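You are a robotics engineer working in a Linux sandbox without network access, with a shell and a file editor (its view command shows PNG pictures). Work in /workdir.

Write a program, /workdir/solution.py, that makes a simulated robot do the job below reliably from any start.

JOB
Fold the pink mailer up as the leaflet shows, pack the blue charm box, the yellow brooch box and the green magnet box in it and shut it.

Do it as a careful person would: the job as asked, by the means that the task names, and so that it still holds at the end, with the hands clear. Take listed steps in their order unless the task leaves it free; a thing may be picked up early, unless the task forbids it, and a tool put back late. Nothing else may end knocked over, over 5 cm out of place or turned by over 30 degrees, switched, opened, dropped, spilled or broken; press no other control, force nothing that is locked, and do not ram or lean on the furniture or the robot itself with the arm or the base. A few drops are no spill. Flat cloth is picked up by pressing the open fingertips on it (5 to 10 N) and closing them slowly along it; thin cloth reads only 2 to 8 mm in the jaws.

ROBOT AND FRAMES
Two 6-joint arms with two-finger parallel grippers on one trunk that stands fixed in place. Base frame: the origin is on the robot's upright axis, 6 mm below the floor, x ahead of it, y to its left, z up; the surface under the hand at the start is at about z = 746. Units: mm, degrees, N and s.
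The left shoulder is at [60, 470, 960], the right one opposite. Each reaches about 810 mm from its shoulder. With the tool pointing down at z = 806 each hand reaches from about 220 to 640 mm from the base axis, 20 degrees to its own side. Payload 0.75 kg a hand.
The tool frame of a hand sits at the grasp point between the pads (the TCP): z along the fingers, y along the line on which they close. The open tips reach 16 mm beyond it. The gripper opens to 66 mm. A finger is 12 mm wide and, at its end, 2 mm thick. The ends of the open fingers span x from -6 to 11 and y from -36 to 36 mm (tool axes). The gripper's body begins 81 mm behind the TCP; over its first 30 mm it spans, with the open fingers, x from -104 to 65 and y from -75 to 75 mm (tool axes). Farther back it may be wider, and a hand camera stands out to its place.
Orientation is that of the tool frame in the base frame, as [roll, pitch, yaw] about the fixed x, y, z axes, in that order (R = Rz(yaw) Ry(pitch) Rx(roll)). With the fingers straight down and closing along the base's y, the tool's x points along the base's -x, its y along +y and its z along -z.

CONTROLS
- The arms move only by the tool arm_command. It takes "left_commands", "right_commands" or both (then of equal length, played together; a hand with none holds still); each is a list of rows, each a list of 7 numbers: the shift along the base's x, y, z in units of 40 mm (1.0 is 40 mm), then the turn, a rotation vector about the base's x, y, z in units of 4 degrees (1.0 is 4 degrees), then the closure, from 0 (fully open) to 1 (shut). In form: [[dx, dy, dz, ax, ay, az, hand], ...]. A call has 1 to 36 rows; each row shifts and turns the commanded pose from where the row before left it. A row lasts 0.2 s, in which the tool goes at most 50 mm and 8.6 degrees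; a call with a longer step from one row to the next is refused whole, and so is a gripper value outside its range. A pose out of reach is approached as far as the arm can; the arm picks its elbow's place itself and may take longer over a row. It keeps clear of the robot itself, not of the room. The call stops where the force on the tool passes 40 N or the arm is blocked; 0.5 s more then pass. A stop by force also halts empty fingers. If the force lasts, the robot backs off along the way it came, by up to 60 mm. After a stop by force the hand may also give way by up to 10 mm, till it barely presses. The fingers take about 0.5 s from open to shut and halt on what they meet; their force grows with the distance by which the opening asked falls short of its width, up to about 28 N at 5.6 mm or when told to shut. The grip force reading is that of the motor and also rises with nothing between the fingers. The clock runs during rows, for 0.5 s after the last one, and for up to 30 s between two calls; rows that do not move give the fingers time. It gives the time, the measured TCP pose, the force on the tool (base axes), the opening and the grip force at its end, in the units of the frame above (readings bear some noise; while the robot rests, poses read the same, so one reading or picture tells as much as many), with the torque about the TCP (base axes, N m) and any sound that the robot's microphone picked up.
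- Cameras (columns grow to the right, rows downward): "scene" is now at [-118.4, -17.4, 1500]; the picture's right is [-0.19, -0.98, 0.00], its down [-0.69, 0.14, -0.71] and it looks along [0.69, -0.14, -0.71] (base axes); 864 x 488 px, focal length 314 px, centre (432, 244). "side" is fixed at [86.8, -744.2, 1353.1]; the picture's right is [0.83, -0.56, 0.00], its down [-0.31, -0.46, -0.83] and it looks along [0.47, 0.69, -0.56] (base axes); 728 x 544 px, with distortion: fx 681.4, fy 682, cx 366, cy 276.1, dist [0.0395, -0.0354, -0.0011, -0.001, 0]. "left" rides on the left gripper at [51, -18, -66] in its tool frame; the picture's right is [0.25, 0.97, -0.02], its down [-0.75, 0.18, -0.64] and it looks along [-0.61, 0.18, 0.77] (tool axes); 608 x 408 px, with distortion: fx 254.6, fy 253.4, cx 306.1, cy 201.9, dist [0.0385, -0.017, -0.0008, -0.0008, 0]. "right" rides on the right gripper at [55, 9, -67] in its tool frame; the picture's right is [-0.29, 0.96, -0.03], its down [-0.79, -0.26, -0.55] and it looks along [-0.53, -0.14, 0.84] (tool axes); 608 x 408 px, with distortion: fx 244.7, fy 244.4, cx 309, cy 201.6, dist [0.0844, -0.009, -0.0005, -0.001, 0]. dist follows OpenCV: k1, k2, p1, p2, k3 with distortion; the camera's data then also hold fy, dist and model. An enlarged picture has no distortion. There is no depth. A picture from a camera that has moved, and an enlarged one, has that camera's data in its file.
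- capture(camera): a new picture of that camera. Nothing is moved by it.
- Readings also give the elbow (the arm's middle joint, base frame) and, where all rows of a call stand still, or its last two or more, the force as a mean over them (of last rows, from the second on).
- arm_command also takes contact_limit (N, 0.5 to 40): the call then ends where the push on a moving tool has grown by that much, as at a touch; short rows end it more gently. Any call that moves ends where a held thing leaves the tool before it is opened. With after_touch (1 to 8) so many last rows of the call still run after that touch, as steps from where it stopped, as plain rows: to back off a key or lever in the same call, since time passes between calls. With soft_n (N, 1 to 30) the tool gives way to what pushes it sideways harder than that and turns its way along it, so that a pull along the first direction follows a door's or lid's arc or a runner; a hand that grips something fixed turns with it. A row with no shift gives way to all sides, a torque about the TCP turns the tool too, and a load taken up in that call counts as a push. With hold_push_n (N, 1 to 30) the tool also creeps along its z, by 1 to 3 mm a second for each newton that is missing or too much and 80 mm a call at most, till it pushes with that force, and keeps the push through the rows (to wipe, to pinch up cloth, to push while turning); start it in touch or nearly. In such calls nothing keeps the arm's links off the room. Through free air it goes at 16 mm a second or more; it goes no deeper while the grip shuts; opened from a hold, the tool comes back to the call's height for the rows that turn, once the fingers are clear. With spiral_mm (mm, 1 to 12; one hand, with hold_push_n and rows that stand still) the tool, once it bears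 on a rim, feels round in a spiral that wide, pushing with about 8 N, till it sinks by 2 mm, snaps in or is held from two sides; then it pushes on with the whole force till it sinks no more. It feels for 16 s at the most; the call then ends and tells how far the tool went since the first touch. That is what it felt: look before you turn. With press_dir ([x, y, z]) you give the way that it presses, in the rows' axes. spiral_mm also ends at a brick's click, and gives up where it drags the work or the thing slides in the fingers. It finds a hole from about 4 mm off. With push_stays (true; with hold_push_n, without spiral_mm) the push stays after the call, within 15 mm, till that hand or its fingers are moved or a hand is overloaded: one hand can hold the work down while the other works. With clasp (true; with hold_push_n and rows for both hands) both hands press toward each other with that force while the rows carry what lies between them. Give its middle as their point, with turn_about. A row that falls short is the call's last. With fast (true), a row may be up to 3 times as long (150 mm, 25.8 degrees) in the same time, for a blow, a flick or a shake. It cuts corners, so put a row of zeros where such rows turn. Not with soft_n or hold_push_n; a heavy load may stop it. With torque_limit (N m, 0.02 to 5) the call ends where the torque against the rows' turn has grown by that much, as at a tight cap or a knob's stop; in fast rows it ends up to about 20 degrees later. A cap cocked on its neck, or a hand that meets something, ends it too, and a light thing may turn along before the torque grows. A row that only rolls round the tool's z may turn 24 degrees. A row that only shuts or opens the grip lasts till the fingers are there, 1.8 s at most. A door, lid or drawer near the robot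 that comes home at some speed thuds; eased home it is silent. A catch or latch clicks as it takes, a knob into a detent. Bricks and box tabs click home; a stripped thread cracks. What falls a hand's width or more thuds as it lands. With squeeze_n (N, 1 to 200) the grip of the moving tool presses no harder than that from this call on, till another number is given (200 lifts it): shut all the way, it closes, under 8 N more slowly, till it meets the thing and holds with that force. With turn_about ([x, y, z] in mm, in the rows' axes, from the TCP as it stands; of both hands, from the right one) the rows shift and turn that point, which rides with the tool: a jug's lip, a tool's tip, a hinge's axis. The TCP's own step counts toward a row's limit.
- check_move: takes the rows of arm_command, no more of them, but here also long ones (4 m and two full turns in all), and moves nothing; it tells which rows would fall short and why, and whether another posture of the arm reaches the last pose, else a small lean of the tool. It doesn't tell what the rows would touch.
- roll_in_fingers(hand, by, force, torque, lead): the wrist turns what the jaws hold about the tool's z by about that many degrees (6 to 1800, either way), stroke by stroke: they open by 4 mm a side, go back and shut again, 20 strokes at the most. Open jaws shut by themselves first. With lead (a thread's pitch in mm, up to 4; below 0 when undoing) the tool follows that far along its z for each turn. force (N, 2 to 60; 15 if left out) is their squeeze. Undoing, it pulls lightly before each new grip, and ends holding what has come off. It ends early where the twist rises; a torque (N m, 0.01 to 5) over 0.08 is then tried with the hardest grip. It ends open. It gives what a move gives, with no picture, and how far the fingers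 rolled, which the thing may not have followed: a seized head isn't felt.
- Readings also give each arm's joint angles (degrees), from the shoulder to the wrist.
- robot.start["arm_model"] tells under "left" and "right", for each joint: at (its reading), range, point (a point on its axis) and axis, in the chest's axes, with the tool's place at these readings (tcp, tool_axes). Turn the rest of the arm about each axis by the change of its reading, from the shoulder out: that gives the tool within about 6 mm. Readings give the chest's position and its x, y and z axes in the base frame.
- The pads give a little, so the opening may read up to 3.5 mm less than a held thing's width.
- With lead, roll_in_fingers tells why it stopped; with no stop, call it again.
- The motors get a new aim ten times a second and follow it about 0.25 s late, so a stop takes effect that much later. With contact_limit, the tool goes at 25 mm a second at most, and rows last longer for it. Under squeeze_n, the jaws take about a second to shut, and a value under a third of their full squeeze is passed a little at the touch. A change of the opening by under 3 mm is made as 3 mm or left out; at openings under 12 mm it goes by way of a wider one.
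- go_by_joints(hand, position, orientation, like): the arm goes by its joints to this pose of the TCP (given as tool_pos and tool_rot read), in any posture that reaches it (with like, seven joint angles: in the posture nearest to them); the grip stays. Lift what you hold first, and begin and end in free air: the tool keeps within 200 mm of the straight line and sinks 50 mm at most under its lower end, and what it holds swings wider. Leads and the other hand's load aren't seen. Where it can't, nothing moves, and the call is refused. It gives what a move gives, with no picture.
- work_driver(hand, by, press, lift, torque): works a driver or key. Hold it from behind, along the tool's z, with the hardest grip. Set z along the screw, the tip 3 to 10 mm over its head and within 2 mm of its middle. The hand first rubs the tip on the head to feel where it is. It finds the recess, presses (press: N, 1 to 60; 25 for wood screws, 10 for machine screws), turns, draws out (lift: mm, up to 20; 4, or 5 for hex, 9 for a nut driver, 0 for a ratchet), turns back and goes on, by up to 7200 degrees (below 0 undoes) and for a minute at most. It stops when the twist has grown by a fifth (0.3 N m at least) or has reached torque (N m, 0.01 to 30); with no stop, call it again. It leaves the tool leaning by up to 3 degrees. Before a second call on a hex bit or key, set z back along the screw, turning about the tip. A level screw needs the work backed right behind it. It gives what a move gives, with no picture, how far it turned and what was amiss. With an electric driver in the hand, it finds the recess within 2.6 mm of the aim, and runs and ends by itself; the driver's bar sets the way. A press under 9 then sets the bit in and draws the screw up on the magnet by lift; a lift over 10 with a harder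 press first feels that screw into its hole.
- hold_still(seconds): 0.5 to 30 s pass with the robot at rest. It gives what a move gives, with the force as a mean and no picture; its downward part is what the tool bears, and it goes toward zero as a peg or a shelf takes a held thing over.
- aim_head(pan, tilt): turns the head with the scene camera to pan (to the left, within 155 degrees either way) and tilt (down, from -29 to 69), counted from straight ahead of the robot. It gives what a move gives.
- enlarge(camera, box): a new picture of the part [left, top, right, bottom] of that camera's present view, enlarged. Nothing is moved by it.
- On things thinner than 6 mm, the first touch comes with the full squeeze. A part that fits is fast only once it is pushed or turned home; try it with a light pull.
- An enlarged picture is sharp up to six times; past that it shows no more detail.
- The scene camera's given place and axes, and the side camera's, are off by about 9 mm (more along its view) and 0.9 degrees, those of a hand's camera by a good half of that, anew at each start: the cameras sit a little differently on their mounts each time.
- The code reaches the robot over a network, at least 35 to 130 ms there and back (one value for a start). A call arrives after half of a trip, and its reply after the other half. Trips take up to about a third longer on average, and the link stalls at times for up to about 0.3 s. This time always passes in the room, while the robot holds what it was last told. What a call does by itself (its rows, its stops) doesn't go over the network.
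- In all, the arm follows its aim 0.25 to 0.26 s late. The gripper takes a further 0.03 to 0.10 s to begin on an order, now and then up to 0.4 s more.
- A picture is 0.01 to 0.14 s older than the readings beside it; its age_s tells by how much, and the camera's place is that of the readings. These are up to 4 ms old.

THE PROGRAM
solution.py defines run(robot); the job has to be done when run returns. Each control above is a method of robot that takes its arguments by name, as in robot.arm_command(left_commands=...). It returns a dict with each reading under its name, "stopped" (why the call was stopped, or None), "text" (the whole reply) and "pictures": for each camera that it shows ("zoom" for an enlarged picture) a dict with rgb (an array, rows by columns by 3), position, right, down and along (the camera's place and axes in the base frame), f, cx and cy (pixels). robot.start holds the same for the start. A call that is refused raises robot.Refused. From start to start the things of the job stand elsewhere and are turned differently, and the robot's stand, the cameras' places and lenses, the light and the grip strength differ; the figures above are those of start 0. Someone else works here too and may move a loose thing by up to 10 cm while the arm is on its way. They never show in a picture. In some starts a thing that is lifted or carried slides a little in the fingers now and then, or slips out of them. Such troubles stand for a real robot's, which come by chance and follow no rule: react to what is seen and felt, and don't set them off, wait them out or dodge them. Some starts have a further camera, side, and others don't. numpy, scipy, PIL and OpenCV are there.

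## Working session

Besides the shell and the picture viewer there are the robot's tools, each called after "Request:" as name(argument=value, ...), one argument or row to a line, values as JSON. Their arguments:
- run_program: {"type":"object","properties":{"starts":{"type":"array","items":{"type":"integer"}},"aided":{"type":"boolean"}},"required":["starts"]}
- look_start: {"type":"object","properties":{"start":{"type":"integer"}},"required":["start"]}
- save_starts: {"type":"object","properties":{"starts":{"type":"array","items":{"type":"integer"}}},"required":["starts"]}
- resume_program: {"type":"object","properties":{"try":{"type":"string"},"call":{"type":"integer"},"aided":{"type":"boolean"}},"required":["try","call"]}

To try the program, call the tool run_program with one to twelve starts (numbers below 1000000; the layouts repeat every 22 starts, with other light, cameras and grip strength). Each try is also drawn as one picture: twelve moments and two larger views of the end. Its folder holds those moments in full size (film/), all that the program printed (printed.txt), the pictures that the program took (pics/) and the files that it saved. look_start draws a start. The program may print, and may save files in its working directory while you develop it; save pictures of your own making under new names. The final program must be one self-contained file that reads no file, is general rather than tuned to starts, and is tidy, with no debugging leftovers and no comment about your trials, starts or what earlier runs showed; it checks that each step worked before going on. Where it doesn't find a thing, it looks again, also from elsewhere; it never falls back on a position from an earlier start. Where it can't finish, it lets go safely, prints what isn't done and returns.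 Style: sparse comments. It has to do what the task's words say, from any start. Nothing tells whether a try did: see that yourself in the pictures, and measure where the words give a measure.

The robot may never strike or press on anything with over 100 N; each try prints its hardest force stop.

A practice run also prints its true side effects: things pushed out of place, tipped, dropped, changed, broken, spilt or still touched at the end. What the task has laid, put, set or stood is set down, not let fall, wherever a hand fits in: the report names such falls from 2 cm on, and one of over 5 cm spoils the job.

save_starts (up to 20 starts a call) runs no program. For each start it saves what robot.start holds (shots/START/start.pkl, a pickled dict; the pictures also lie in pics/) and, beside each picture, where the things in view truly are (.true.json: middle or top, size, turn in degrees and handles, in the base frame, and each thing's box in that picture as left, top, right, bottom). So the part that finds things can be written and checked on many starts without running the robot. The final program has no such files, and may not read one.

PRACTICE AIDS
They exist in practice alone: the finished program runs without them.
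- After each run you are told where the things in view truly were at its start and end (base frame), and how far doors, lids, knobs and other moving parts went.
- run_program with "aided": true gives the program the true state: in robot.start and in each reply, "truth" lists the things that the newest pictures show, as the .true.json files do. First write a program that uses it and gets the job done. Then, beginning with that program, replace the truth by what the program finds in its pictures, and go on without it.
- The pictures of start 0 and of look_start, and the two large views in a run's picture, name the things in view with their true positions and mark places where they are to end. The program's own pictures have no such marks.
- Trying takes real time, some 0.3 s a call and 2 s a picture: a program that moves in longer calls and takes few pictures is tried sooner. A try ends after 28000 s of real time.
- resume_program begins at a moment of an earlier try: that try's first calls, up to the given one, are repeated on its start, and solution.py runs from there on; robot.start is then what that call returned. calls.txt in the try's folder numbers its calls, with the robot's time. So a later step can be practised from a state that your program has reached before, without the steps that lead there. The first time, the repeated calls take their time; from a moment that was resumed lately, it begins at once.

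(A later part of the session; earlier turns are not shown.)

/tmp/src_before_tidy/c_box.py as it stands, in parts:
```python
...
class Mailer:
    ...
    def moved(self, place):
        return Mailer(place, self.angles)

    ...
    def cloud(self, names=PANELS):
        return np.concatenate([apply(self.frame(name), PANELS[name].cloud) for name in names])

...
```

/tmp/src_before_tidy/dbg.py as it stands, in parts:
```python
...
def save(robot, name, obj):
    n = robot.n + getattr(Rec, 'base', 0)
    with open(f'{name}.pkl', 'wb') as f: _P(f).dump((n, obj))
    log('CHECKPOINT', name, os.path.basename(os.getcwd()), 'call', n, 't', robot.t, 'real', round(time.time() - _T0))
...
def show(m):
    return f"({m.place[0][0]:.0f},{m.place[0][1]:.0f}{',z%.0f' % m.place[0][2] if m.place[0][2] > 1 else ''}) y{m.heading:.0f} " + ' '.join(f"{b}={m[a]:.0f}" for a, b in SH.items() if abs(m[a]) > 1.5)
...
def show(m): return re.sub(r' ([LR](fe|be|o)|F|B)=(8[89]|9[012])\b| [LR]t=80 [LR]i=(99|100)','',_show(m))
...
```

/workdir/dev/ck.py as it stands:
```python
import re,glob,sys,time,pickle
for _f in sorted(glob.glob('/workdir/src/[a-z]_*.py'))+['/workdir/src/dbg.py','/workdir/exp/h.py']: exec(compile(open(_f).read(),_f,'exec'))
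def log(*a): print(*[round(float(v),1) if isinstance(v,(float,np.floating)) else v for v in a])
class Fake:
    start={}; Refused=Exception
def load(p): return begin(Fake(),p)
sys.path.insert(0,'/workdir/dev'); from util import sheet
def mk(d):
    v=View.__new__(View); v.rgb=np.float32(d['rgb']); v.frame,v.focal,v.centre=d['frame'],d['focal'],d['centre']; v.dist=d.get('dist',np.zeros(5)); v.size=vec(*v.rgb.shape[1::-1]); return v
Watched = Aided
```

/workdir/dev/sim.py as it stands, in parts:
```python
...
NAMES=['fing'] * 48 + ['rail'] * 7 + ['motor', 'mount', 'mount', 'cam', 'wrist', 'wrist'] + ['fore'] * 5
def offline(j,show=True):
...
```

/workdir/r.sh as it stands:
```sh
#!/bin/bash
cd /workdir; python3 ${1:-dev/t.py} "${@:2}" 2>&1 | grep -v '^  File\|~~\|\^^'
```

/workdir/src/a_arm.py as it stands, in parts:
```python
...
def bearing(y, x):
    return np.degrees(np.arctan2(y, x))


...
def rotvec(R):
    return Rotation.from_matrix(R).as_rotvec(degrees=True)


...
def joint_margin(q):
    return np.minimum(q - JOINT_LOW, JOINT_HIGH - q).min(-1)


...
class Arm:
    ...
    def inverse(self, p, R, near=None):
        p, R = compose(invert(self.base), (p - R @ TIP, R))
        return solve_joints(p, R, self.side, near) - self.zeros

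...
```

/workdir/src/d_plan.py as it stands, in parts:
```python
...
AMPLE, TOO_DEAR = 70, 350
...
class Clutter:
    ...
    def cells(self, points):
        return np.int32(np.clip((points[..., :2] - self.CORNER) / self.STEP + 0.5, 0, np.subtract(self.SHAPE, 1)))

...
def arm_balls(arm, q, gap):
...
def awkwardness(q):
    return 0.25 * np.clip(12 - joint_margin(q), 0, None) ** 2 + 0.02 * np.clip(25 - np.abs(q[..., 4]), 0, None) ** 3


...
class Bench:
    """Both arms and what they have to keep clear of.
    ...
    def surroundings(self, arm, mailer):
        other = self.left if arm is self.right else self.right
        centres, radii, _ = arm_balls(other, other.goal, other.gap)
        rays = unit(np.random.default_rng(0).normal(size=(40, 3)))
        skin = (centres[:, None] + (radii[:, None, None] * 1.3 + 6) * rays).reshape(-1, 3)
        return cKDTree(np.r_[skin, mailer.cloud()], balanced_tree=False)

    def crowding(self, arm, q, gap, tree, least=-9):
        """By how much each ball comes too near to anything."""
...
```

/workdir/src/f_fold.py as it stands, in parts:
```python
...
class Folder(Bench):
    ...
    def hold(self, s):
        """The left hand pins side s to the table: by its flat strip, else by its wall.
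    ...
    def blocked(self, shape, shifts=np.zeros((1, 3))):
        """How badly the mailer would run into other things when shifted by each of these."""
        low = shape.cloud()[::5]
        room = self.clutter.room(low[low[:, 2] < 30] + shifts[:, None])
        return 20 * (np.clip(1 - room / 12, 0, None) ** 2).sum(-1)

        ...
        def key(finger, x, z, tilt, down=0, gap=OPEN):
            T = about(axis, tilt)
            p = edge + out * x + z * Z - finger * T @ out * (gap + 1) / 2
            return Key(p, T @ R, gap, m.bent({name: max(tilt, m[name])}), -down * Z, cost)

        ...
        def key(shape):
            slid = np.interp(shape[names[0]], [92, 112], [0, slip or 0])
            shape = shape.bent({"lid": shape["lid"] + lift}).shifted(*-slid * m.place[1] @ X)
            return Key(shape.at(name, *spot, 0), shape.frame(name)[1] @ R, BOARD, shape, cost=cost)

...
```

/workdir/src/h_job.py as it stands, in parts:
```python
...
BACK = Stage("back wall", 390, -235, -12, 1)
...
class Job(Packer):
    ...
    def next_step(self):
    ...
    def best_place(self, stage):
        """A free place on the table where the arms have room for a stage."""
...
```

Request:
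run_program(
  starts=[131,134,128,133,138,139],
)

```text
start 131: the program ran to its end; ended at 606 s after 253 calls; force stops 1, the hardest at 40 N; side effects: none; picture: runs/118_start131/film.png
truly, at the start (base frame, mm): pink mailer middle [430.0, -229.0, 736.0], turned -94.0 degrees; blue charm box middle [357.0, 211.0, 747.0], turned 145.0 degrees; pink mailer inside top [434.0, -230.0, 738.0], turned -94.0 degrees; yellow brooch box middle [387.0, 67.0, 747.0], turned -127.0 degrees; green magnet box middle [377.0, 139.0, 747.0], turned -168.0 degrees; white order tray middle [377.0, 139.0, 740.0], turned -164.0 degrees; pink mailer left inner wall middle [444.0, -36.0, 736.0], turned to 0.0 degrees (shut 90.0, open 0.0); pink mailer left wall top middle [442.0, -70.0, 736.0], turned to 0.0 degrees (shut 90.0, open 0.0); pink mailer right outer wall middle [421.0, -354.0, 736.0], turned to -0.0 degrees (shut 90.0, open 0.0); pink mailer front wall middle [343.0, -223.0, 736.0], turned to 0.0 degrees (shut 90.0, open 0.0); pink mailer right front ear middle [336.0, -338.0, 736.0], turned to -0.0 degrees (shut 90.0, open 0.0); apple doll arm middle [552.0, 277.0, 757.0], turned -83.0 degrees; pink mailer right wall top middle [419.0, -389.0, 736.0], turned to 0.0 degrees (shut 90.0, open 0.0); pink mailer back wall middle [518.0, -236.0, 736.0], turned to -0.0 degrees (shut 90.0, open 0.0); pink mailer left outer wall middle [439.0, -105.0, 736.0], turned to -0.0 degrees (shut 90.0, open 0.0); pink mailer right back ear middle [508.0, -350.0, 736.0], turned to 0.0 degrees (shut 90.0, open 0.0)
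truly, at the end (base frame, mm): pink mailer middle [416.0, -201.0, 736.0], turned -92.0 degrees; blue charm box middle [356.0, 222.0, 747.0], turned 144.0 degrees; pink mailer inside top [420.0, -201.0, 738.0], turned -92.0 degrees; yellow brooch box middle [382.0, 77.0, 747.0], turned -128.0 degrees; green magnet box middle [374.0, 149.0, 747.0], turned -170.0 degrees; pink mailer right inner wall middle [410.0, -395.0, 737.0], turned to 0.1 degrees (shut 90.0, open 0.0); pink mailer right front ear middle [350.0, -313.0, 766.0], turned to -11.3 degrees (shut 90.0, open 0.0); pink mailer right wall top middle [411.0, -361.0, 736.0], turned to 0.1 degrees (shut 90.0, open 0.0); pink mailer right outer wall middle [412.0, -326.0, 736.0], turned to -0.0 degrees (shut 90.0, open 0.0); pink mailer right back ear middle [499.0, -318.0, 736.0], turned to 0.1 degrees (shut 90.0, open 0.0); pink doll bodice middle [556.0, 356.0, 761.0], turned -83.0 degrees; round doll plinth middle [587.0, 480.0, 795.0], turned -83.0 degrees; pink mailer front wall middle [358.0, -199.0, 768.0], turned to 87.6 degrees (shut 90.0, open 0.0); apple doll arm middle [552.0, 277.0, 757.0], turned -83.0 degrees; doll work board middle [621.0, 484.0, 745.0], turned -83.0 degrees; plain doll arm middle [612.0, 371.0, 754.0], turned -83.0 degrees
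truly, parts that move: pink mailer left inner wall turns from 90 (shut) to 0 (open) degrees: 0 at the start, 0 to 2.8 on the way, 0 at the end; pink mailer left wall top turns from 90 (shut) to 0 (open) degrees: 0 at the start, -0.4 to 2.1 on the way, -0 at the end; pink mailer right outer wall turns from 90 (shut) to 0 (open) degrees: -0 at the start, -0 to 0.1 on the way, -0 at the end; pink mailer front wall turns from 90 (shut) to 0 (open) degrees: 0 at the start, 0 to 147.4 on the way, 87.6 at the end; pink mailer right front ear turns from 90 (shut) to 0 (open) degrees: -0 at the start, -26.1 to -0 on the way, -11.3 at the end; pink mailer right wall top turns from 90 (shut) to 0 (open) degrees: 0 at the start, -0.2 to 0.1 on the way, 0.1 at the end; pink mailer back wall turns from 90 (shut) to 0 (open) degrees: -0 at the start, -0.5 to 0.2 on the way, -0 at the end; pink mailer left outer wall turns from 90 (shut) to 0 (open) degrees: -0 at the start, -1.5 to 3.7 on the way, 0 at the end
Setback: the right arm was stopped in row 5 (right hand): the force on the tool passed its limit at 40 N (the readings are from after the stop); the commanded pose is now the measured one
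Setback: the hand has no clear way
Setback: the hand has no clear way
Setback: the hand has no clear way
Setback: the hand has no clear way
Setback: the hand has no clear way
Setback: the hand has no clear way
Setback: the hand has no clear way
Setback: could not fold the back wall
Not done: could not fold the back wall. The mailer is not folded or packed or shut.

start 134: the program ran to its end; ended at 1577 s after 612 calls; force stops 0; side effects: none; picture: runs/118_start134/film.png
truly, at the start (base frame, mm): pink mailer middle [372.0, -267.0, 734.0], turned -108.0 degrees; blue charm box middle [302.0, 51.0, 745.0], turned 89.0 degrees; pink mailer inside top [376.0, -268.0, 735.0], turned -108.0 degrees; yellow brooch box middle [371.0, 60.0, 745.0], turned 106.0 degrees; green magnet box middle [230.0, 27.0, 745.0], turned -87.0 degrees; white order tray middle [299.0, 47.0, 738.0], turned -89.0 degrees; pink mailer back wall middle [456.0, -293.0, 734.0], turned to -0.0 degrees (shut 90.0, open 0.0); pink mailer left inner wall middle [431.0, -82.0, 734.0], turned to 0.0 degrees (shut 90.0, open 0.0); pink mailer right back ear middle [420.0, -402.0, 734.0], turned to 0.0 degrees (shut 90.0, open 0.0); pink mailer left wall top middle [421.0, -114.0, 734.0], turned to 0.0 degrees (shut 90.0, open 0.0); pink mailer lid middle [539.0, -319.0, 734.0], turned to -0.0 degrees (shut 90.0, open 0.0); pink mailer left front ear middle [324.0, -131.0, 734.0], turned to -0.0 degrees (shut 90.0, open 0.0); pink mailer right lid wing middle [507.0, -420.0, 734.0], turned to 0.0 degrees (shut 90.0, open 0.0); pink mailer right outer wall middle [334.0, -386.0, 734.0], turned to -0.0 degrees (shut 90.0, open 0.0); pink mailer left outer wall middle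 [410.0, -147.0, 734.0], turned to -0.0 degrees (shut 90.0, open 0.0); pink mailer left back ear middle [490.0, -183.0, 734.0], turned to 0.0 degrees (shut 90.0, open 0.0)
truly, at the end (base frame, mm): pink mailer middle [444.0, -190.0, 734.0], turned 121.0 degrees; blue charm box middle [466.0, -240.0, 745.0], turned 30.0 degrees; pink mailer inside top [440.0, -192.0, 735.0], turned 121.0 degrees; yellow brooch box middle [410.0, -148.0, 745.0], turned -144.0 degrees; green magnet box middle [440.0, -193.0, 745.0], turned -150.0 degrees; round doll plinth middle [480.0, 425.0, 791.0], turned -87.0 degrees; white petticoat middle [503.0, 576.0, 749.0], turned -87.0 degrees; pink mailer left wall top middle [489.0, -267.0, 797.0], turned to 79.8 degrees (shut 90.0, open 0.0); pink mailer left back ear middle [463.0, -283.0, 763.0], turned to 89.5 degrees (shut 90.0, open 0.0); pink doll bodice middle [441.0, 303.0, 759.0], turned -87.0 degrees; doll work board middle [515.0, 426.0, 742.0], turned -87.0 degrees; pink mailer left lid wing middle [484.0, -261.0, 771.0], turned to 89.1 degrees (shut 90.0, open 0.0); pink mailer left outer wall middle [491.0, -270.0, 765.0], turned to 89.6 degrees (shut 90.0, open 0.0); pink mailer left inner wall middle [487.0, -264.0, 767.0], turned to 99.4 degrees (shut 90.0, open 0.0); pink mailer back wall middle [395.0, -218.0, 765.0], turned to 90.9 degrees (shut 90.0, open 0.0); plain doll arm middle [498.0, 314.0, 751.0], turned -87.0 degrees
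truly, parts that move: pink mailer back wall turns from 90 (shut) to 0 (open) degrees: -0 at the start, -0.3 to 91.9 on the way, 90.9 at the end; pink mailer left inner wall turns from 90 (shut) to 0 (open) degrees: 0 at the start, 0 to 111 on the way, 99.4 at the end; pink mailer right back ear turns from 90 (shut) to 0 (open) degrees: 0 at the start, -77.6 to 155.6 on the way, 89.5 at the end; pink mailer left wall top turns from 90 (shut) to 0 (open) degrees: 0 at the start, -0.4 to 98.7 on the way, 79.8 at the end; pink mailer lid turns from 90 (shut) to 0 (open) degrees: -0 at the start, -79.1 to 91.5 on the way, 91.5 at the end; pink mailer left front ear turns from 90 (shut) to 0 (open) degrees: -0 at the start, -27.8 to 148.3 on the way, 89.5 at the end; pink mailer right lid wing turns from 90 (shut) to 0 (open) degrees: 0 at the start, -7.6 to 149.1 on the way, 89 at the end; pink mailer right outer wall turns from 90 (shut) to 0 (open) degrees: -0 at the start, -0.2 to 90.4 on the way, 89.6 at the end
The mailer is folded, packed and shut.

start 128: the program ran to its end; ended at 1501 s after 579 calls; force stops 0; side effects: none; picture: runs/118_start128/film.png
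truly, at the start (base frame, mm): pink mailer middle [384.0, -319.0, 732.0], turned -117.0 degrees; blue charm box middle [340.0, 68.0, 744.0], turned -77.0 degrees; pink mailer inside top [387.0, -321.0, 734.0], turned -117.0 degrees; yellow brooch box middle [398.0, 66.0, 744.0], turned 100.0 degrees; green magnet box middle [471.0, 61.0, 744.0], turned 107.0 degrees; white order tray middle [409.0, 61.0, 737.0], turned -96.0 degrees; pink mailer right outer wall middle [328.0, -431.0, 732.0], turned to -0.0 degrees (shut 90.0, open 0.0); pink mailer front wall middle [305.0, -280.0, 732.0], turned to 0.0 degrees (shut 90.0, open 0.0); pink mailer back wall middle [463.0, -359.0, 732.0], turned to -0.0 degrees (shut 90.0, open 0.0); pink mailer right front ear middle [255.0, -384.0, 732.0], turned to -0.0 degrees (shut 90.0, open 0.0); pink mailer right back ear middle [410.0, -461.0, 732.0], turned to 0.0 degrees (shut 90.0, open 0.0); pink mailer right wall top middle [312.0, -462.0, 732.0], turned to 0.0 degrees (shut 90.0, open 0.0); pink mailer right inner wall middle [297.0, -493.0, 732.0], turned to 0.0 degrees (shut 90.0, open 0.0); pink mailer left front ear middle [358.0, -178.0, 732.0], turned to -0.0 degrees (shut 90.0, open 0.0); pink mailer left outer wall middle [440.0, -208.0, 732.0], turned to -0.0 degrees (shut 90.0, open 0.0); pink mailer left inner wall middle [471.0, -146.0, 732.0], turned to 0.0 degrees (shut 90.0, open 0.0)
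truly, at the end (base frame, mm): pink mailer middle [419.0, -157.0, 732.0], turned 120.0 degrees; blue charm box middle [438.0, -206.0, 743.0], turned 24.0 degrees; pink mailer inside top [416.0, -159.0, 734.0], turned 120.0 degrees; yellow brooch box middle [392.0, -111.0, 743.0], turned -146.0 degrees; green magnet box middle [417.0, -159.0, 743.0], turned 30.0 degrees; pink mailer left back ear middle [437.0, -251.0, 762.0], turned to 89.5 degrees (shut 90.0, open 0.0); pink mailer left wall top middle [464.0, -236.0, 796.0], turned to 80.0 degrees (shut 90.0, open 0.0); round doll plinth middle [592.0, 413.0, 789.0], turned -89.0 degrees; pink doll bodice middle [550.0, 298.0, 757.0], turned -89.0 degrees; pink mailer left outer wall middle [466.0, -239.0, 764.0], turned to 89.6 degrees (shut 90.0, open 0.0); pink mailer left lid wing middle [459.0, -230.0, 770.0], turned to 89.1 degrees (shut 90.0, open 0.0); pink mailer left inner wall middle [462.0, -232.0, 765.0], turned to 99.2 degrees (shut 90.0, open 0.0); pink mailer back wall middle [371.0, -185.0, 764.0], turned to 90.9 degrees (shut 90.0, open 0.0); white petticoat middle [618.0, 556.0, 746.0], turned -89.0 degrees; doll work board middle [625.0, 413.0, 740.0], turned -89.0 degrees; pink mailer left front ear middle [491.0, -220.0, 763.0], turned to 89.5 degrees (shut 90.0, open 0.0)
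truly, parts that move: pink mailer right outer wall turns from 90 (shut) to 0 (open) degrees: -0 at the start, -0 to 90.4 on the way, 89.6 at the end; pink mailer front wall turns from 90 (shut) to 0 (open) degrees: 0 at the start, -0.1 to 148.8 on the way, 89.4 at the end; pink mailer back wall turns from 90 (shut) to 0 (open) degrees: -0 at the start, -0.2 to 91.8 on the way, 90.9 at the end; pink mailer right front ear turns from 90 (shut) to 0 (open) degrees: -0 at the start, -29.3 to 151.5 on the way, 89.5 at the end; pink mailer right back ear turns from 90 (shut) to 0 (open) degrees: 0 at the start, -77.2 to 155.3 on the way, 89.5 at the end; pink mailer right wall top turns from 90 (shut) to 0 (open) degrees: 0 at the start, -0.5 to 98.1 on the way, 94.7 at the end; pink mailer right inner wall turns from 90 (shut) to 0 (open) degrees: 0 at the start, -0.1 to 111 on the way, 84.7 at the end; pink mailer left front ear turns from 90 (shut) to 0 (open) degrees: -0 at the start, -29.3 to 148.4 on the way, 89.5 at the end
Setback: the yellow brooch box has moved
The mailer is folded, packed and shut.

start 133: the program ran to its end; ended at 1491 s after 585 calls; force stops 0; side effects: none; picture: runs/118_start133/film.png
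truly, at the start (base frame, mm): pink mailer middle [328.0, -200.0, 740.0], turned -97.0 degrees; blue charm box middle [357.0, 235.0, 751.0], turned 132.0 degrees; pink mailer inside top [332.0, -200.0, 741.0], turned -97.0 degrees; yellow brooch box middle [285.0, 113.0, 751.0], turned 52.0 degrees; green magnet box middle [322.0, 180.0, 751.0], turned 125.0 degrees; pink mailer back wall middle [415.0, -211.0, 740.0], turned to -0.0 degrees (shut 90.0, open 0.0); pink mailer left back ear middle [427.0, -96.0, 740.0], turned to 0.0 degrees (shut 90.0, open 0.0); pink mailer left outer wall middle [343.0, -76.0, 740.0], turned to -0.0 degrees (shut 90.0, open 0.0); white order tray middle [328.0, 162.0, 744.0], turned 147.0 degrees; pink mailer lid middle [501.0, -221.0, 740.0], turned to -0.0 degrees (shut 90.0, open 0.0); pink mailer front wall middle [241.0, -189.0, 740.0], turned to 0.0 degrees (shut 90.0, open 0.0); pink mailer right back ear middle [400.0, -324.0, 740.0], turned to 0.0 degrees (shut 90.0, open 0.0); pink mailer right outer wall middle [313.0, -324.0, 740.0], turned to -0.0 degrees (shut 90.0, open 0.0); pink mailer left wall top middle [347.0, -41.0, 740.0], turned to 0.0 degrees (shut 90.0, open 0.0); pink mailer left lid wing middle [514.0, -116.0, 740.0], turned to 0.0 degrees (shut 90.0, open 0.0); pink mailer left front ear middle [255.0, -75.0, 740.0], turned to -0.0 degrees (shut 90.0, open 0.0)
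truly, at the end (base frame, mm): pink mailer middle [431.0, -116.0, 740.0], turned 114.0 degrees; blue charm box middle [429.0, -118.0, 750.0], turned 23.0 degrees; pink mailer inside top [427.0, -118.0, 741.0], turned 114.0 degrees; yellow brooch box middle [446.0, -167.0, 750.0], turned -162.0 degrees; green magnet box middle [409.0, -71.0, 750.0], turned 23.0 degrees; round doll plinth middle [541.0, 462.0, 796.0], turned -89.0 degrees; pink doll bodice middle [500.0, 348.0, 764.0], turned -89.0 degrees; doll work board middle [574.0, 462.0, 748.0], turned -89.0 degrees; white petticoat middle [568.0, 604.0, 754.0], turned -89.0 degrees; plain doll arm middle [554.0, 356.0, 756.0], turned -89.0 degrees; pink mailer left wall top middle [467.0, -199.0, 803.0], turned to 79.8 degrees (shut 90.0, open 0.0); apple doll arm middle [488.0, 273.0, 760.0], turned -89.0 degrees; pink mailer left back ear middle [439.0, -211.0, 769.0], turned to 89.5 degrees (shut 90.0, open 0.0); teal t-shirt middle [559.0, -643.0, 760.0], its own corners (two of the hem, then the upper outer ends) [[509.0, -667.0, 741.0], [563.0, -637.0, 740.0], [593.0, -705.0, 739.0], [514.0, -529.0, 740.0]], the middle of its top edge [604.0, -608.0, 740.0], 22% lying open; pink mailer left outer wall middle [469.0, -202.0, 771.0], turned to 89.6 degrees (shut 90.0, open 0.0); pink mailer left lid wing middle [463.0, -192.0, 777.0], turned to 89.1 degrees (shut 90.0, open 0.0)
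truly, parts that move: pink mailer back wall turns from 90 (shut) to 0 (open) degrees: -0 at the start, -0.8 to 91.8 on the way, 91 at the end; pink mailer left back ear turns from 90 (shut) to 0 (open) degrees: 0 at the start, -76.1 to 154.4 on the way, 89.5 at the end; pink mailer left outer wall turns from 90 (shut) to 0 (open) degrees: -0 at the start, -12.7 to 90.4 on the way, 89.6 at the end; pink mailer lid turns from 90 (shut) to 0 (open) degrees: -0 at the start, -80.5 to 91.5 on the way, 91.4 at the end; pink mailer front wall turns from 90 (shut) to 0 (open) degrees: 0 at the start, 0 to 148.6 on the way, 89.4 at the end; pink mailer right back ear turns from 90 (shut) to 0 (open) degrees: 0 at the start, -76.1 to 154.9 on the way, 89.5 at the end; pink mailer right outer wall turns from 90 (shut) to 0 (open) degrees: -0 at the start, -0.1 to 90.4 on the way, 89.6 at the end; pink mailer left wall top turns from 90 (shut) to 0 (open) degrees: 0 at the start, -0.4 to 98.5 on the way, 79.8 at the end
The mailer is folded, packed and shut.

start 138: the program ran to its end; ended at 1513 s after 578 calls; force stops 0; side effects: none; picture: runs/118_start138/film.png
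truly, at the start (base frame, mm): pink mailer middle [410.0, -276.0, 751.0], turned -31.0 degrees; blue charm box middle [426.0, 77.0, 763.0], turned 74.0 degrees; pink mailer inside top [412.0, -272.0, 752.0], turned -31.0 degrees; yellow brooch box middle [506.0, 64.0, 763.0], turned 4.0 degrees; green magnet box middle [361.0, 48.0, 763.0], turned 92.0 degrees; white order tray middle [426.0, 68.0, 755.0], turned -76.0 degrees; pink mailer front wall middle [365.0, -351.0, 751.0], turned to 0.0 degrees (shut 90.0, open 0.0); pink mailer left lid wing middle [411.0, -72.0, 751.0], turned to 0.0 degrees (shut 90.0, open 0.0); pink mailer left front ear middle [267.0, -290.0, 751.0], turned to -0.0 degrees (shut 90.0, open 0.0); pink mailer left outer wall middle [304.0, -211.0, 751.0], turned to -0.0 degrees (shut 90.0, open 0.0); pink mailer left back ear middle [357.0, -142.0, 751.0], turned to 0.0 degrees (shut 90.0, open 0.0); pink mailer right front ear middle [464.0, -409.0, 751.0], turned to -0.0 degrees (shut 90.0, open 0.0); pink mailer back wall middle [456.0, -200.0, 751.0], turned to -0.0 degrees (shut 90.0, open 0.0); pink mailer right outer wall middle [517.0, -341.0, 751.0], turned to -0.0 degrees (shut 90.0, open 0.0); pink mailer left wall top middle [274.0, -193.0, 751.0], turned to -0.0 degrees (shut 90.0, open 0.0); pink mailer left inner wall middle [244.0, -175.0, 751.0], turned to -0.0 degrees (shut 90.0, open 0.0)
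truly, at the end (base frame, mm): pink mailer middle [398.0, -147.0, 751.0], turned 105.0 degrees; blue charm box middle [378.0, -98.0, 762.0], turned -162.0 degrees; pink mailer inside top [394.0, -148.0, 752.0], turned 105.0 degrees; yellow brooch box middle [393.0, -149.0, 762.0], turned -166.0 degrees; green magnet box middle [401.0, -203.0, 762.0], turned -168.0 degrees; pink mailer left wall top middle [421.0, -234.0, 815.0], turned to 80.2 degrees (shut 90.0, open 0.0); pink mailer left back ear middle [391.0, -242.0, 781.0], turned to 89.5 degrees (shut 90.0, open 0.0); pink mailer left outer wall middle [422.0, -238.0, 783.0], turned to 89.6 degrees (shut 90.0, open 0.0); pink mailer left lid wing middle [418.0, -227.0, 789.0], turned to 89.1 degrees (shut 90.0, open 0.0); pink doll bodice middle [555.0, 364.0, 776.0], turned -89.0 degrees; pink mailer left inner wall middle [420.0, -231.0, 784.0], turned to 99.1 degrees (shut 90.0, open 0.0); round doll plinth middle [600.0, 487.0, 808.0], turned -89.0 degrees; pink mailer left front ear middle [452.0, -226.0, 781.0], turned to 89.5 degrees (shut 90.0, open 0.0); apple doll arm middle [543.0, 283.0, 772.0], turned -89.0 degrees; pink mailer back wall middle [344.0, -161.0, 783.0], turned to 90.9 degrees (shut 90.0, open 0.0); pink mailer lid middle [398.0, -147.0, 812.0], turned to 91.4 degrees (shut 90.0, open 0.0)
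truly, parts that move: pink mailer front wall turns from 90 (shut) to 0 (open) degrees: 0 at the start, 0 to 149.8 on the way, 89.4 at the end; pink mailer left lid wing turns from 90 (shut) to 0 (open) degrees: 0 at the start, 0 to 146.3 on the way, 89.1 at the end; pink mailer left front ear turns from 90 (shut) to 0 (open) degrees: -0 at the start, -33.7 to 150.1 on the way, 89.5 at the end; pink mailer left outer wall turns from 90 (shut) to 0 (open) degrees: -0 at the start, -8 to 90.4 on the way, 89.6 at the end; pink mailer left back ear turns from 90 (shut) to 0 (open) degrees: 0 at the start, -68.4 to 147 on the way, 89.5 at the end; pink mailer right front ear turns from 90 (shut) to 0 (open) degrees: -0 at the start, -33.7 to 151.5 on the way, 89.5 at the end; pink mailer back wall turns from 90 (shut) to 0 (open) degrees: -0 at the start, -0.3 to 92.1 on the way, 90.9 at the end; pink mailer right outer wall turns from 90 (shut) to 0 (open) degrees: -0 at the start, -0 to 90.4 on the way, 89.6 at the end
The mailer is folded, packed and shut.

start 139: the program ran to its end; ended at 1486 s after 582 calls; force stops 1, the hardest at 40 N; side effects: none; picture: runs/118_start139/film.png
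truly, at the start (base frame, mm): pink mailer middle [392.0, -240.0, 751.0], turned -118.0 degrees; blue charm box middle [404.0, 68.0, 763.0], turned 159.0 degrees; pink mailer inside top [396.0, -242.0, 753.0], turned -118.0 degrees; yellow brooch box middle [400.0, 159.0, 763.0], turned 41.0 degrees; green magnet box middle [397.0, 242.0, 763.0], turned 118.0 degrees; pink mailer front wall middle [315.0, -199.0, 751.0], turned to 0.0 degrees (shut 90.0, open 0.0); pink mailer left front ear middle [370.0, -98.0, 751.0], turned to -0.0 degrees (shut 90.0, open 0.0); white order tray middle [400.0, 159.0, 756.0], turned -178.0 degrees; pink mailer left outer wall middle [451.0, -130.0, 751.0], turned to -0.0 degrees (shut 90.0, open 0.0); pink mailer left wall top middle [468.0, -99.0, 751.0], turned to 0.0 degrees (shut 90.0, open 0.0); pink mailer right front ear middle [262.0, -301.0, 751.0], turned to -0.0 degrees (shut 90.0, open 0.0); pink mailer left inner wall middle [484.0, -69.0, 751.0], turned to 0.0 degrees (shut 90.0, open 0.0); pink mailer back wall middle [470.0, -282.0, 751.0], turned to -0.0 degrees (shut 90.0, open 0.0); pink mailer right outer wall middle [333.0, -350.0, 751.0], turned to -0.0 degrees (shut 90.0, open 0.0); pink mailer left back ear middle [523.0, -180.0, 751.0], turned to 0.0 degrees (shut 90.0, open 0.0); pink mailer right wall top middle [317.0, -381.0, 751.0], turned to 0.0 degrees (shut 90.0, open 0.0)
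truly, at the end (base frame, mm): pink mailer middle [406.0, -207.0, 751.0], turned 92.0 degrees; blue charm box middle [403.0, -261.0, 762.0], turned -178.0 degrees; yellow brooch box middle [401.0, -153.0, 762.0], turned 2.0 degrees; green magnet box middle [402.0, -207.0, 762.0], turned -178.0 degrees; pink mailer left wall top middle [410.0, -297.0, 815.0], turned to 80.5 degrees (shut 90.0, open 0.0); pink mailer left back ear middle [379.0, -298.0, 781.0], turned to 89.5 degrees (shut 90.0, open 0.0); pink mailer left outer wall middle [410.0, -300.0, 783.0], turned to 89.6 degrees (shut 90.0, open 0.0); pink mailer left lid wing middle [408.0, -289.0, 789.0], turned to 89.1 degrees (shut 90.0, open 0.0); pink mailer left inner wall middle [410.0, -293.0, 784.0], turned to 98.7 degrees (shut 90.0, open 0.0); pink mailer left front ear middle [442.0, -296.0, 782.0], turned to 89.5 degrees (shut 90.0, open 0.0); teal t-shirt middle [504.0, -657.0, 772.0], its own corners (two of the hem, then the upper outer ends) [[451.0, -672.0, 753.0], [509.0, -652.0, 751.0], [527.0, -723.0, 751.0], [477.0, -537.0, 751.0]], the middle of its top edge [554.0, -629.0, 752.0], 22% lying open; pink mailer lid middle [406.0, -207.0, 812.0], turned to 91.4 degrees (shut 90.0, open 0.0); pink mailer back wall middle [350.0, -209.0, 783.0], turned to 90.9 degrees (shut 90.0, open 0.0); pink mailer tuck flap middle [460.0, -205.0, 782.0], turned to 88.1 degrees (shut 90.0, open 0.0); pink mailer front wall middle [463.0, -205.0, 783.0], turned to 89.4 degrees (shut 90.0, open 0.0); pink doll bodice middle [600.0, 329.0, 776.0], turned -98.0 degrees
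truly, parts that move: pink mailer front wall turns from 90 (shut) to 0 (open) degrees: 0 at the start, 0 to 148.5 on the way, 89.4 at the end; pink mailer left front ear turns from 90 (shut) to 0 (open) degrees: -0 at the start, -27.8 to 150.7 on the way, 89.5 at the end; pink mailer left outer wall turns from 90 (shut) to 0 (open) degrees: -0 at the start, -13.8 to 90.3 on the way, 89.6 at the end; pink mailer left wall top turns from 90 (shut) to 0 (open) degrees: 0 at the start, -0.4 to 98.4 on the way, 80.5 at the end; pink mailer right front ear turns from 90 (shut) to 0 (open) degrees: -0 at the start, -27.8 to 152.3 on the way, 89.5 at the end; pink mailer left inner wall turns from 90 (shut) to 0 (open) degrees: 0 at the start, 0 to 109.8 on the way, 98.7 at the end; pink mailer back wall turns from 90 (shut) to 0 (open) degrees: -0 at the start, -0.5 to 92 on the way, 90.9 at the end; pink mailer right outer wall turns from 90 (shut) to 0 (open) degrees: -0 at the start, -0.2 to 90.5 on the way, 89.6 at the end
Setback: the right arm was stopped in row 8 (right hand): the force on the tool passed its limit at 40 N (the readings are from after the stop); the commanded pose is now the measured one
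The mailer is folded, packed and shut.
```

```bash
cd /workdir; head -75 runs/118_start131/log.txt | cut -c1-190; echo; grep -B12 "TROUBLE" runs/118_start139/log.txt | cut -c1-190
```

```text
cal right 9 [1.2 0.4 1.1 0.8 1.1 2.1 0.8 0.7 0.6] [-10.7   7.4   7.9   0.1   0.3  -1.    0.4  -0.4   0.1   0.4  -0.8   2.7  -0.1  -0.1   1.   -0.2  -0.1   0. ]
  c30 60s/56 (418,-226) y-5 Lfe=2 Lbe=-2 Rfe=3
  place front wall 18.81 [ 418.3 -225.9    0. ] -4.67
cal left 9 [0.8 0.5 0.6 1.  0.7 1.  0.8 0.7 1.4] [-10.8   4.2   3.7   0.   -0.6  -0.4   1.1   0.5  -0.1  -2.9  -1.2  -4.   -0.1   0.2   0.1   0.1  -0.   -0. ]
  c51 103s/95 (418,-226) y-5 Lfe=2 Lbe=-2 Rfe=3
> prise the front wall
   hold 16.01 [  8 -10  22] [-2.  -0.9 -0.3]
  c58 117s/110 (418,-226) y-5 Lfe=2 Lbe=-2 Rfe=3
> prise the front wall
      gripped 0.15 4.48 [1.5 0.5] -44.54 [-44.6   2.9] 8.8 [1.6, 0.4, 18.0]
      gripped 0.42 3.24 [1.3 0.3] -63.48 [-63.4   2.6] 8.3 [3.1, 4.0, 22.3]
      rocked 49.3 0.0 [-22 -12  23] None
  c88 192s/225 (420,-226) y-5 F=6 Lbe=-4 Lo=-2 Li=2 Rfe=2 Rbe=-2
> prise the front wall
      gripped 0.27 4.76 [3.2 0.3] -43.46 [-43.5   2.9] 9.0 [4.5, 3.3, 19.5]
      gripped 0.12 3.36 [ 2.  -0.1] -62.97 [-63.    2.6] 9.4 [0.2, -1.9, 23.5]
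   ! 114 ['stopped in row 5 (right hand): the force on the tool passed its limit at 40 N (the readings are from after the stop); the comman
   stop [-0.2, 0.4, 2.2] [10.7, 6.9, 4.2]
TROUBLE the right arm was stopped in row 5 (right hand): the force on the tool passed its limit at 40 N (the readings are from after the stop); the commanded pose is now the measured one
  c122 278s/349 (417,-220) y-5 F=22 Lbe=-4 Lo=-2 Li=2 Rbe=-2
> raise the front wall
  place front wall -25.22 [ 417.4 -219.7    0. ] -4.6
> raise the front wall
   hold 18.53 [ 6 -6 21] [-1.2 -0.4 -0.3]
  c129 294s/366 (417,-220) y-5 F=22 Lbe=-4 Lo=-2 Li=2 Rbe=-2
> raise the front wall
  c141 326s/420 (419,-221) y-3 F=74 Lo=2 Li=2 Lw=2 Rfe=-2 Rbe=-2
> crease the front wall
  c154 364s/476 (419,-221) y-3 Lfe=-12 Lo=2 Lt=-2 Li=2 Lw=2 Rfe=-14 Rbe=-2
> prise the lid
  place back wall 628.92 [ 418.6 -221.     0. ] -3.1
> prise the lid
      gripped 1.31 3.43 [-0.1  1.4] -63.5 [-63.1   3.8] 9.1 [5.8, 3.1, 19.3]
      rocked 56.8 4.7 [-18 -15  23] None
  c175 418s/560 (419,-220) y-3 Lfe=-12 Lo=2 Lt=-2 Li=2 Lw=2 Rfe=-13 Rbe=-2 Rw=16
> fold the back wall
TROUBLE the hand has no clear way
  c180 429s/575 (414,-216) y-3 Lfe=-12 Lo=2 Lt=-2 Li=2 Lw=2 Rfe=-13 Rw=16
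> fold the back wall
  place back wall 635.19 [ 414.4 -216.4    0. ] -3.1
> fold the back wall
   hold 20.67 [ 7 -6 21] [-0.5  0.1 -0.3]
  c187 448s/597 (414,-217) y-3 Lfe=-12 Lo=2 Lt=-2 Li=2 Lw=2 Rfe=-13 Rw=16
> fold the back wall
TROUBLE the hand has no clear way
  c192 458s/613 (411,-212) y-3 Lfe=-12 Lo=2 Lt=-3 Li=2 Lw=2 Rfe=-13 Rw=17
> fold the back wall
  place back wall 635.19 [ 410.5 -211.7    0. ] -3.1
> fold the back wall
   hold 19.18 [ 6 -5 24] [-1.   0.1 -0.4]
  c199 476s/634 (411,-212) y-3 Lfe=-13 Lo=2 Lt=-3 Li=2 Lw=2 Rfe=-13 Rw=17
> fold the back wall
TROUBLE the hand has no clear way
  c204 487s/649 (408,-208) y-3 Lfe=-13 Lo=2 Lt=-3 Li=2 Lw=2 Rfe=-13 Rw=16
> fold the back wall
  place back wall 635.19 [ 408.1 -208.1    0. ] -3.1
> fold the back wall
   hold 19.74 [ 2  0 26] [-0.7  1.5 -0.4]
  c211 505s/670 (408,-208) y-3 Lfe=-13 Lo=2 Lt=-3 Li=2 Lw=2 Rfe=-13 Rw=16
> fold the back wall
TROUBLE the hand has no clear way
  c216 516s/684 (407,-206) y-3 Lfe=-13 Lo=2 Lt=-3 Li=2 Lw=2 Rfe=-12 Rw=16
> fold the back wall
  place back wall 635.19 [ 406.8 -205.6    0. ] -2.92
> fold the back wall
   hold 19.29 [ 1  0 25] [-1.7 -0.3 -0.6]
  c223 534s/704 (407,-206) y-3 Lfe=-13 Lo=2 Lt=-3 Li=2 Lw=2 Rfe=-12 Rw=16
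> fold the back wall
TROUBLE the hand has no clear way
  c228 544s/717 (405,-203) y-3 Lfe=-13 Lo=2 Lt=-3 Li=2 Lw=2 Rfe=-10 Rw=17
> fold the back wall
  place back wall 635.19 [ 405.4 -203.     0. ] -2.75
> fold the back wall
   hold 18.44 [ 5 -6 24] [-1.2 -0.4 -0.4]
  c235 562s/737 (405,-203) y-3 Lfe=-13 Lo=2 Lt=-3 Li=2 Lw=2 Rfe=-10 Rw=17

cal left 9 [0.6 1.  0.7 0.6 0.7 1.  0.6 0.8 0.4] [ 4.2 15.4 -8.8 -0.1 -0.  -0.4  0.  -0.1 -0.1  1.5  0.3  0.5 -0.1  0.   0.1  0.2 -0.1 -0. ]
  c60 123s/125 (380,-241) y-26 Lfe=2 Rfe=2
> prise the front wall
   hold 17.61 [ 3 -4 25] [-0.6  0.4  0.3]
  c67 138s/140 (379,-240) y-26 Lfe=2 Rfe=2
> prise the front wall
      gripped 0.21 4.93 [0.8 0.7] -45.99 [-46.2   3. ] 9.1 [-0.1, 0.4, 20.4]
      gripped 0.42 1.34 [0.7 0.5] -65.59 [-65.4   2.6] 8.4 [1.7, 2.9, 24.9]
   ! 92 ['stopped in row 6 (right hand): the held thing left the tool; the commanded pose is now the measured one']
   stop [-4.2, 5.9, 5.8] [1.9, 0.6, 6.4]
   ! 95 ['stopped in row 8 (right hand): the force on the tool passed its limit at 40 N (the readings are from after the stop); the comman
   stop [-5.0, 5.7, 4.5] [3.7, 2.3, 7.0]
TROUBLE the right arm was stopped in row 8 (right hand): the force on the tool passed its limit at 40 N (the readings are from after the stop); the commanded pose is now the measured one
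```

```bash
cd /workdir && cat src/dbg.py | head -50; cat > dev/t.py <<'E'
from sim import *
j=load('118_start131/c175'); print(show(j.mailer), j.held, j.right.zeros.round(1), j.right.base[0].round(1), rotvec(j.right.base[1]).round(1))
s=j.next_step(); print(s.name)
import ck
def choose(self, arm, keys, leaps=()):
    q = np.array([arm.inverse(key.p, key.R) for key in keys])
    jumps = np.abs(np.delete(np.diff(q, axis=0), leaps, axis=0)).max((0, 2))
    jm=joint_margin(q)
    for i in np.argsort(-jm.min(0))[:8]:
        t=jm[:,i].argmin(); print(i, jm[:,i].min().round(1), t, len(keys), q[t,i].round(), jumps[i].round(), awkwardness(q[:,i]).max().round())
    yield from Bench.choose(self,arm,keys,leaps)
Job.choose=choose
a=s.actions[0]; print(next(a).cost)
offline(j,False); next(a,None)
E
./r.sh
```

```text
import pickle, os, time, faulthandler
_WD = open("watchdog.txt", "a")
from PIL import Image
np.set_printoptions(precision=1, suppress=True, linewidth=200)
_T0 = time.time()
def log(*a):
    with open('log.txt', 'a') as f: print(*[round(float(v), 2) if isinstance(v, (float, np.floating)) else v for v in a], file=f)
class Rec:
    def __init__(s, robot): s._r = robot; s.start = robot.start; s.Refused = robot.Refused; s.n = 0; s.T = {}; s.t = 0; s.note(robot.start)
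    def note(s, r):
        s.t = r.get('time', s.t)
        for t in r.get('truth') or []: s.T[t['name'].replace('pink mailer ', '')] = dict(t, n=s.n)
    def __getattr__(s, k):
        def f(**kw):
            faulthandler.dump_traceback_later(1200, exit=True, file=_WD)
            if time.time() - _T0 > 14000: log('WATCHDOG'); raise SystemExit
            s.n += 1; r = getattr(s._r, k)(**kw); s.note(r)
            if k == 'arm_command':
                x = [l for l in r['text'].split('\n') if not l.startswith(('time', 'left_', 'left joints allow', 'right_', 'right joints allow', 'chest', 'head', 'stops so'))]
                if x: log('   !', s.n, str(x)[:130])
            return r
        return f
SH = {'front wall': 'F', 'back wall': 'B', 'lid': 'lid', 'tuck flap': 'tuck'}
for _s in ('left', 'right'):
    for _a, _b in (('front ear', 'fe'), ('back ear', 'be'), ('outer wall', 'o'), ('wall top', 't'), ('inner wall', 'i'), ('lid wing', 'w')): SH[_s + ' ' + _a] = _s[0].upper() + _b
def truth(robot):
    T = robot.T
    if 'pink mailer' not in T: return ''
    m = T['pink mailer']
    return f"M{[int(v) for v in m['centre']]} y{m['yaw']+90:.0f} t{m['tilt']} " + ' '.join(f"{b}={T[a]['now']:.0f}{'' if T[a]['n']==robot.n else '?'}" for a, b in SH.items() if a in T and abs(T[a]['now']) > .5)
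class _P(pickle.Pickler):
    def persistent_id(s, o):
        if isinstance(o, Rec): return 'robot'
        if isinstance(o, type) and o.__module__ == Rec.__module__: return o.__name__
def save(robot, name, obj):
    n = robot.n + getattr(Rec, 'base', 0)
    with open(f'{name}.pkl', 'wb') as f: _P(f).dump((n, obj))
    log('CHECKPOINT', name, os.path.basename(os.getcwd()), 'call', n, 't', robot.t, 'real', round(time.time() - _T0))
def restore(robot, path):
    u = pickle.Unpickler(open(f'/workdir/runs/{path}.pkl', 'rb')); u.persistent_load = lambda k: robot if k == 'robot' else globals()[k]
    Rec.base, obj = u.load(); return obj
def snap(robot, side, p, r, tag):
    px = side.project(np.array(p)); k = r * side.focal[0] / np.linalg.norm(p - side.frame[0]); k = np.clip(k, 60, 360); s = vec(k, k * .747) * 2; c = np.clip(px - s / 2, 0, side.size - s)
    im = robot.enlarge(camera='side', box=[float(v) for v in (*c, *c + s)])['pictures']['zoom']['rgb']
    Image.fromarray(im).save(f's{robot.n:03d}_{tag}.jpg')


Arm.push = np.zeros(3)
def shot(robot, head, p, tag, r=60):
    v = head.zoom([p + r * X, p - r * X, p + r * Y, p - r * Y]); c = v.project(p).astype(int); k = int(r * v.focal[0] / np.linalg.norm(p - v.frame[0]))
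(419,-220) y-3 Lfe=-12 Lo=2 Lt=-2 Li=2 Lw=2 Rfe=-13 Rbe=-2 Rw=16 1 [ 0.4 -0.4  0.1  0.4 -0.8  2.7] [ -15.2    8.4 -734.1] [ 0.1  0.3 -1. ]
fold the back wall
26 3.9 2 37 [ -4.  63.  54.  45.  78. 157.] 26.0 16.0
25 3.8 36 37 [-14.  63.  76.  80. 106.  81.] 26.0 17.0
24 3.3 36 37 [-15.  64.  80.  84. 107.  78.] 26.0 19.0
23 2.5 36 37 [-15.  64.  83.  87. 107.  76.] 26.0 23.0
22 1.6 36 37 [-14.  65.  86.  92. 108.  73.] 27.0 27.0
21 0.5 36 37 [-14.  67.  89.  96. 110.  71.] 27.0 33.0
20 -0.8 36 37 [-13.  68.  91. 100. 112.  68.] 29.0 41.0
27 -1.5 2 37 [ -4.  69.  43.  43.  87. 161.] 28.0 46.0
665.1867362285848
   plan r 45@-86 45@-86 75@-124 85@-94 85@-91 85@-91:665[25/37 mount(387,-466,12)] 88@-87 92@-84
Traceback (most recent call last):
TypeError: 'NoneType' object is not callable
```

```bash
cd /workdir && cat > dev/t.py <<'E'
from sim import *
j=load('118_start131/c175')
def choose(self, arm, keys, leaps=()):
    q = np.array([arm.inverse(key.p, key.R) for key in keys])
    jumps = np.abs(np.delete(np.diff(q, axis=0), leaps, axis=0)).max((0, 2))
    jm=joint_margin(q)
    trees=[self.surroundings(arm,k.mailer) for k in keys]
    for i in sorted(np.argsort(-jm.min(0))[:9]):
        sh=np.array([self.crowding(arm,q[t,i],keys[t].gap,trees[t]) for t in range(len(keys))])
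        t2,n=np.unravel_index(sh.argmax(),sh.shape)
        t=jm[:,i].argmin(); print(i, jm[:,i].min().round(1), t, len(keys), q[t,i].round(), jumps[i].round(), awkwardness(q[:,i]).max().round(),'short',sh.max().round(),t2,NAMES[n],arm_balls(arm,q[t2,i],keys[t2].gap)[0][n].round(), sh.max(1).round().astype(int)[18:])
    yield from Bench.choose(self,arm,keys,leaps)
Job.choose=choose
for c in ('118_start131/c175',):
    j=load(c); s=j.next_step(); print(show(j.mailer),s.name); print(next(s.actions[0]).cost)
E
./r.sh; grep -h -A2 "> fold the back wall" runs/116_start*/log.txt runs/118_start*/log.txt | grep "plan r" | cut -c1-170;  grep -h "place back wall" runs/116_start*/log.txt runs/118_start13[3489]/log.txt runs/108_start109/log.txt
```

```text
(419,-220) y-3 Lfe=-12 Lo=2 Lt=-2 Li=2 Lw=2 Rfe=-13 Rbe=-2 Rw=16 fold the back wall
19 -2.1 36 37 [-12.  69.  93. 105. 114.  66.] 29.0 50.0 short 96.0 26 mount [ 362. -391.  -59.] [62 64 67 69 72 74 77 86 96 96 86 76 67 60 53 48 44 44 64]
20 -0.8 36 37 [-13.  68.  91. 100. 112.  68.] 29.0 41.0 short 90.0 26 mount [ 363. -404.  -53.] [56 58 60 63 66 68 71 80 90 90 80 71 62 55 49 44 41 41 59]
21 0.5 36 37 [-14.  67.  89.  96. 110.  71.] 27.0 33.0 short 83.0 26 mount [ 366. -416.  -46.] [48 50 53 55 58 61 64 73 83 83 73 64 56 50 44 39 37 37 52]
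22 1.6 36 37 [-14.  65.  86.  92. 108.  73.] 27.0 27.0 short 75.0 26 mount [ 368. -428.  -38.] [40 42 44 47 50 53 56 65 75 75 66 57 50 43 38 39 39 39 44]
23 2.5 36 37 [-15.  64.  83.  87. 107.  76.] 26.0 23.0 short 66.0 26 mount [ 371. -439.  -29.] [38 38 37 38 40 44 47 56 66 66 57 49 42 36 38 35 33 33 36]
24 3.3 36 37 [-15.  64.  80.  84. 107.  78.] 26.0 19.0 short 56.0 26 mount [ 375. -449.  -19.] [27 29 31 33 34 34 37 46 56 56 48 40 35 34 30 28 27 27 26]
25 3.8 36 37 [-14.  63.  76.  80. 106.  81.] 26.0 17.0 short 46.0 26 mount [ 378. -458.   -9.] [13 14 17 19 21 23 26 36 46 46 38 30 24 21 19 17 17 17 16]
26 3.9 2 37 [ -4.  63.  54.  45.  78. 157.] 26.0 16.0 short 35.0 26 mount [ 382. -466.    2.] [ 0  0  2  5  8 11 15 25 35 35 27 20 14 10  7  5  6  6  6]
27 -1.5 2 37 [ -4.  69.  43.  43.  87. 161.] 28.0 46.0 short 23.0 26 mount [ 387. -473.   14.] [ 0  0  0  0  0  0  3 13 23 23 16  9  4  0  0  0  0  0  0]
665.1867362285848
  place back wall -19.95 [ 424.7 -235.2    0. ] -14.25
  place back wall -25.71 [ 393.1 -240.8    0. ] -24.82
  place back wall -23.9 [ 388.1 -267.8    0. ] -12.03
  place back wall 4.29 [ 390. -235.    0.] -12.0
  place back wall -25.71 [ 392.3 -234.     0. ] -12.0
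  place back wall 6.51 [ 350. -280.    0.] -12.0
  place back wall -25.79 [ 350.  -279.5    0. ] -12.0
  place back wall 4.87 [ 390. -235.    0.] -12.0
  place back wall -25.31 [ 390.5 -235.2    0. ] -12.25
  place back wall 13.08 [ 310. -355.    0.] 0.0
  place back wall -16.37 [ 311. -354.    0.] -0.0
  place back wall 39.65 [ 330. -355.    0.] -6.0
  place back wall 11.7 [ 329.5 -355.     0. ] -6.75
  place back wall 9.4 [ 360. -295.    0.] -12.0
  place back wall -19.8 [ 360.  -295.5    0. ] -11.75
  place back wall 29.08 [ 399.1 -300.6    0. ] -11.25
  place back wall -6.02 [ 439.6 -243.3    0. ] -14.97
  place back wall 23.67 [ 340. -295.    0.] -18.0
  place back wall -9.75 [ 339.5 -295.4    0. ] -18.0
  place back wall 45.03 [ 350. -220.    0.] -12.0
  place back wall 6.52 [ 350.5 -219.     0. ] -12.17
  place back wall 16.54 [ 340. -205.    0.] -6.0
  place back wall -22.46 [ 341.  -205.2    0. ] -6.25
  place back wall 6.43 [ 360. -280.    0.] -18.0
  place back wall -23.31 [ 359.9 -280.8    0. ] -18.25
  place back wall -25.67 [ 409.1 -272.2    0. ] -5.42
  place back wall -5.41 [ 411.8 -251.5    0. ] -4.33
  place back wall -25.98 [ 384.2 -238.9    0. ] -22.42
  place back wall 140.82 [ 450. -220.    0.] -18.0
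  place back wall 138.27 [ 449.4 -223.1    0. ] -18.42
```

```bash
cd /workdir && cat > dev/t.py <<'E'
from sim import *
pa,tp=Job.price_at,Job.trip_price
def price_at(s,place,stage,limit=TOO_DEAR):
    r=pa(s,place,stage,limit); 
    tw=copy(s); tw.left=copy(s.left); tw.mailer=s.mailer.moved(place); tw.spare=4
    print(place[0][:2].round(),round(bearing(*place[1][1::-1,0])),'blocked',s.blocked(tw.mailer).round(),'hold',round(min(9999,next(tw.hold(stage.side)).cost)),'price',round(min(r,9999))); return r
def trip_price(s,place):
    r=tp(s,place); print('    trip',round(min(r,9999))); return r
Job.price_at=price_at; Job.trip_price=trip_price
j=load('118_start131/c180'); t=time.time(); j.best_place(BACK); print(time.time()-t)
im=np.dstack([j.clutter.marks*255]*3); c=j.clutter.cells(j.mailer.cloud()); im[c[:,0],c[:,1]]=(255,100,200)
Image.fromarray(cv2.resize(im[::-1,::-1],None,fx=1.5,fy=1.5)).save('v.png')
E
./r.sh
```

```text
[ 414. -216.] -3 blocked [5.] hold 1 price 665
[ 410. -235.] -6 blocked [0.] hold 3 price 665
[ 380. -235.] 6 blocked [0.] hold 1 price 9999
[ 420. -310.] -6 blocked [0.] hold 101 price 9999
[ 440. -220.] -12 blocked [0.] hold 6 price 665
[ 390. -310.] 6 blocked [0.] hold 6 price 9999
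[ 430. -220.] 6 blocked [0.] hold 1 price 9999
[ 440. -160.] -24 blocked [2.] hold 8 price 361
[ 450. -280.] -18 blocked [4.] hold 9999 price 9999
[ 390. -220.] 0 blocked [4.] hold 1 price 665
[ 440. -310.] 6 blocked [0.] hold 14 price 9999
[ 410. -235.] 18 blocked [0.] hold 2 price 9999
[ 410. -355.] 0 blocked [0.] hold 9999 price 9999
[ 450. -220.] 0 blocked [0.] hold 2 price 9999
[ 450. -175.] -30 blocked [0.] hold 9999 price 9999
[ 440. -325.] -12 blocked [0.] hold 9999 price 9999
[ 420. -310.] 18 blocked [0.] hold 8 price 9999
[ 390. -385.] 12 blocked [2.] hold 9999 price 9999
[ 430. -205.] -12 blocked [5.] hold 4 price 665
[ 450. -235.] 18 blocked [0.] hold 2 price 9999
[ 380. -235.] 6 blocked [0.] hold 1 price 9999
  place back wall 635.2 [ 414.37 -216.4     0.  ] -3.1
6.0595409870147705
```

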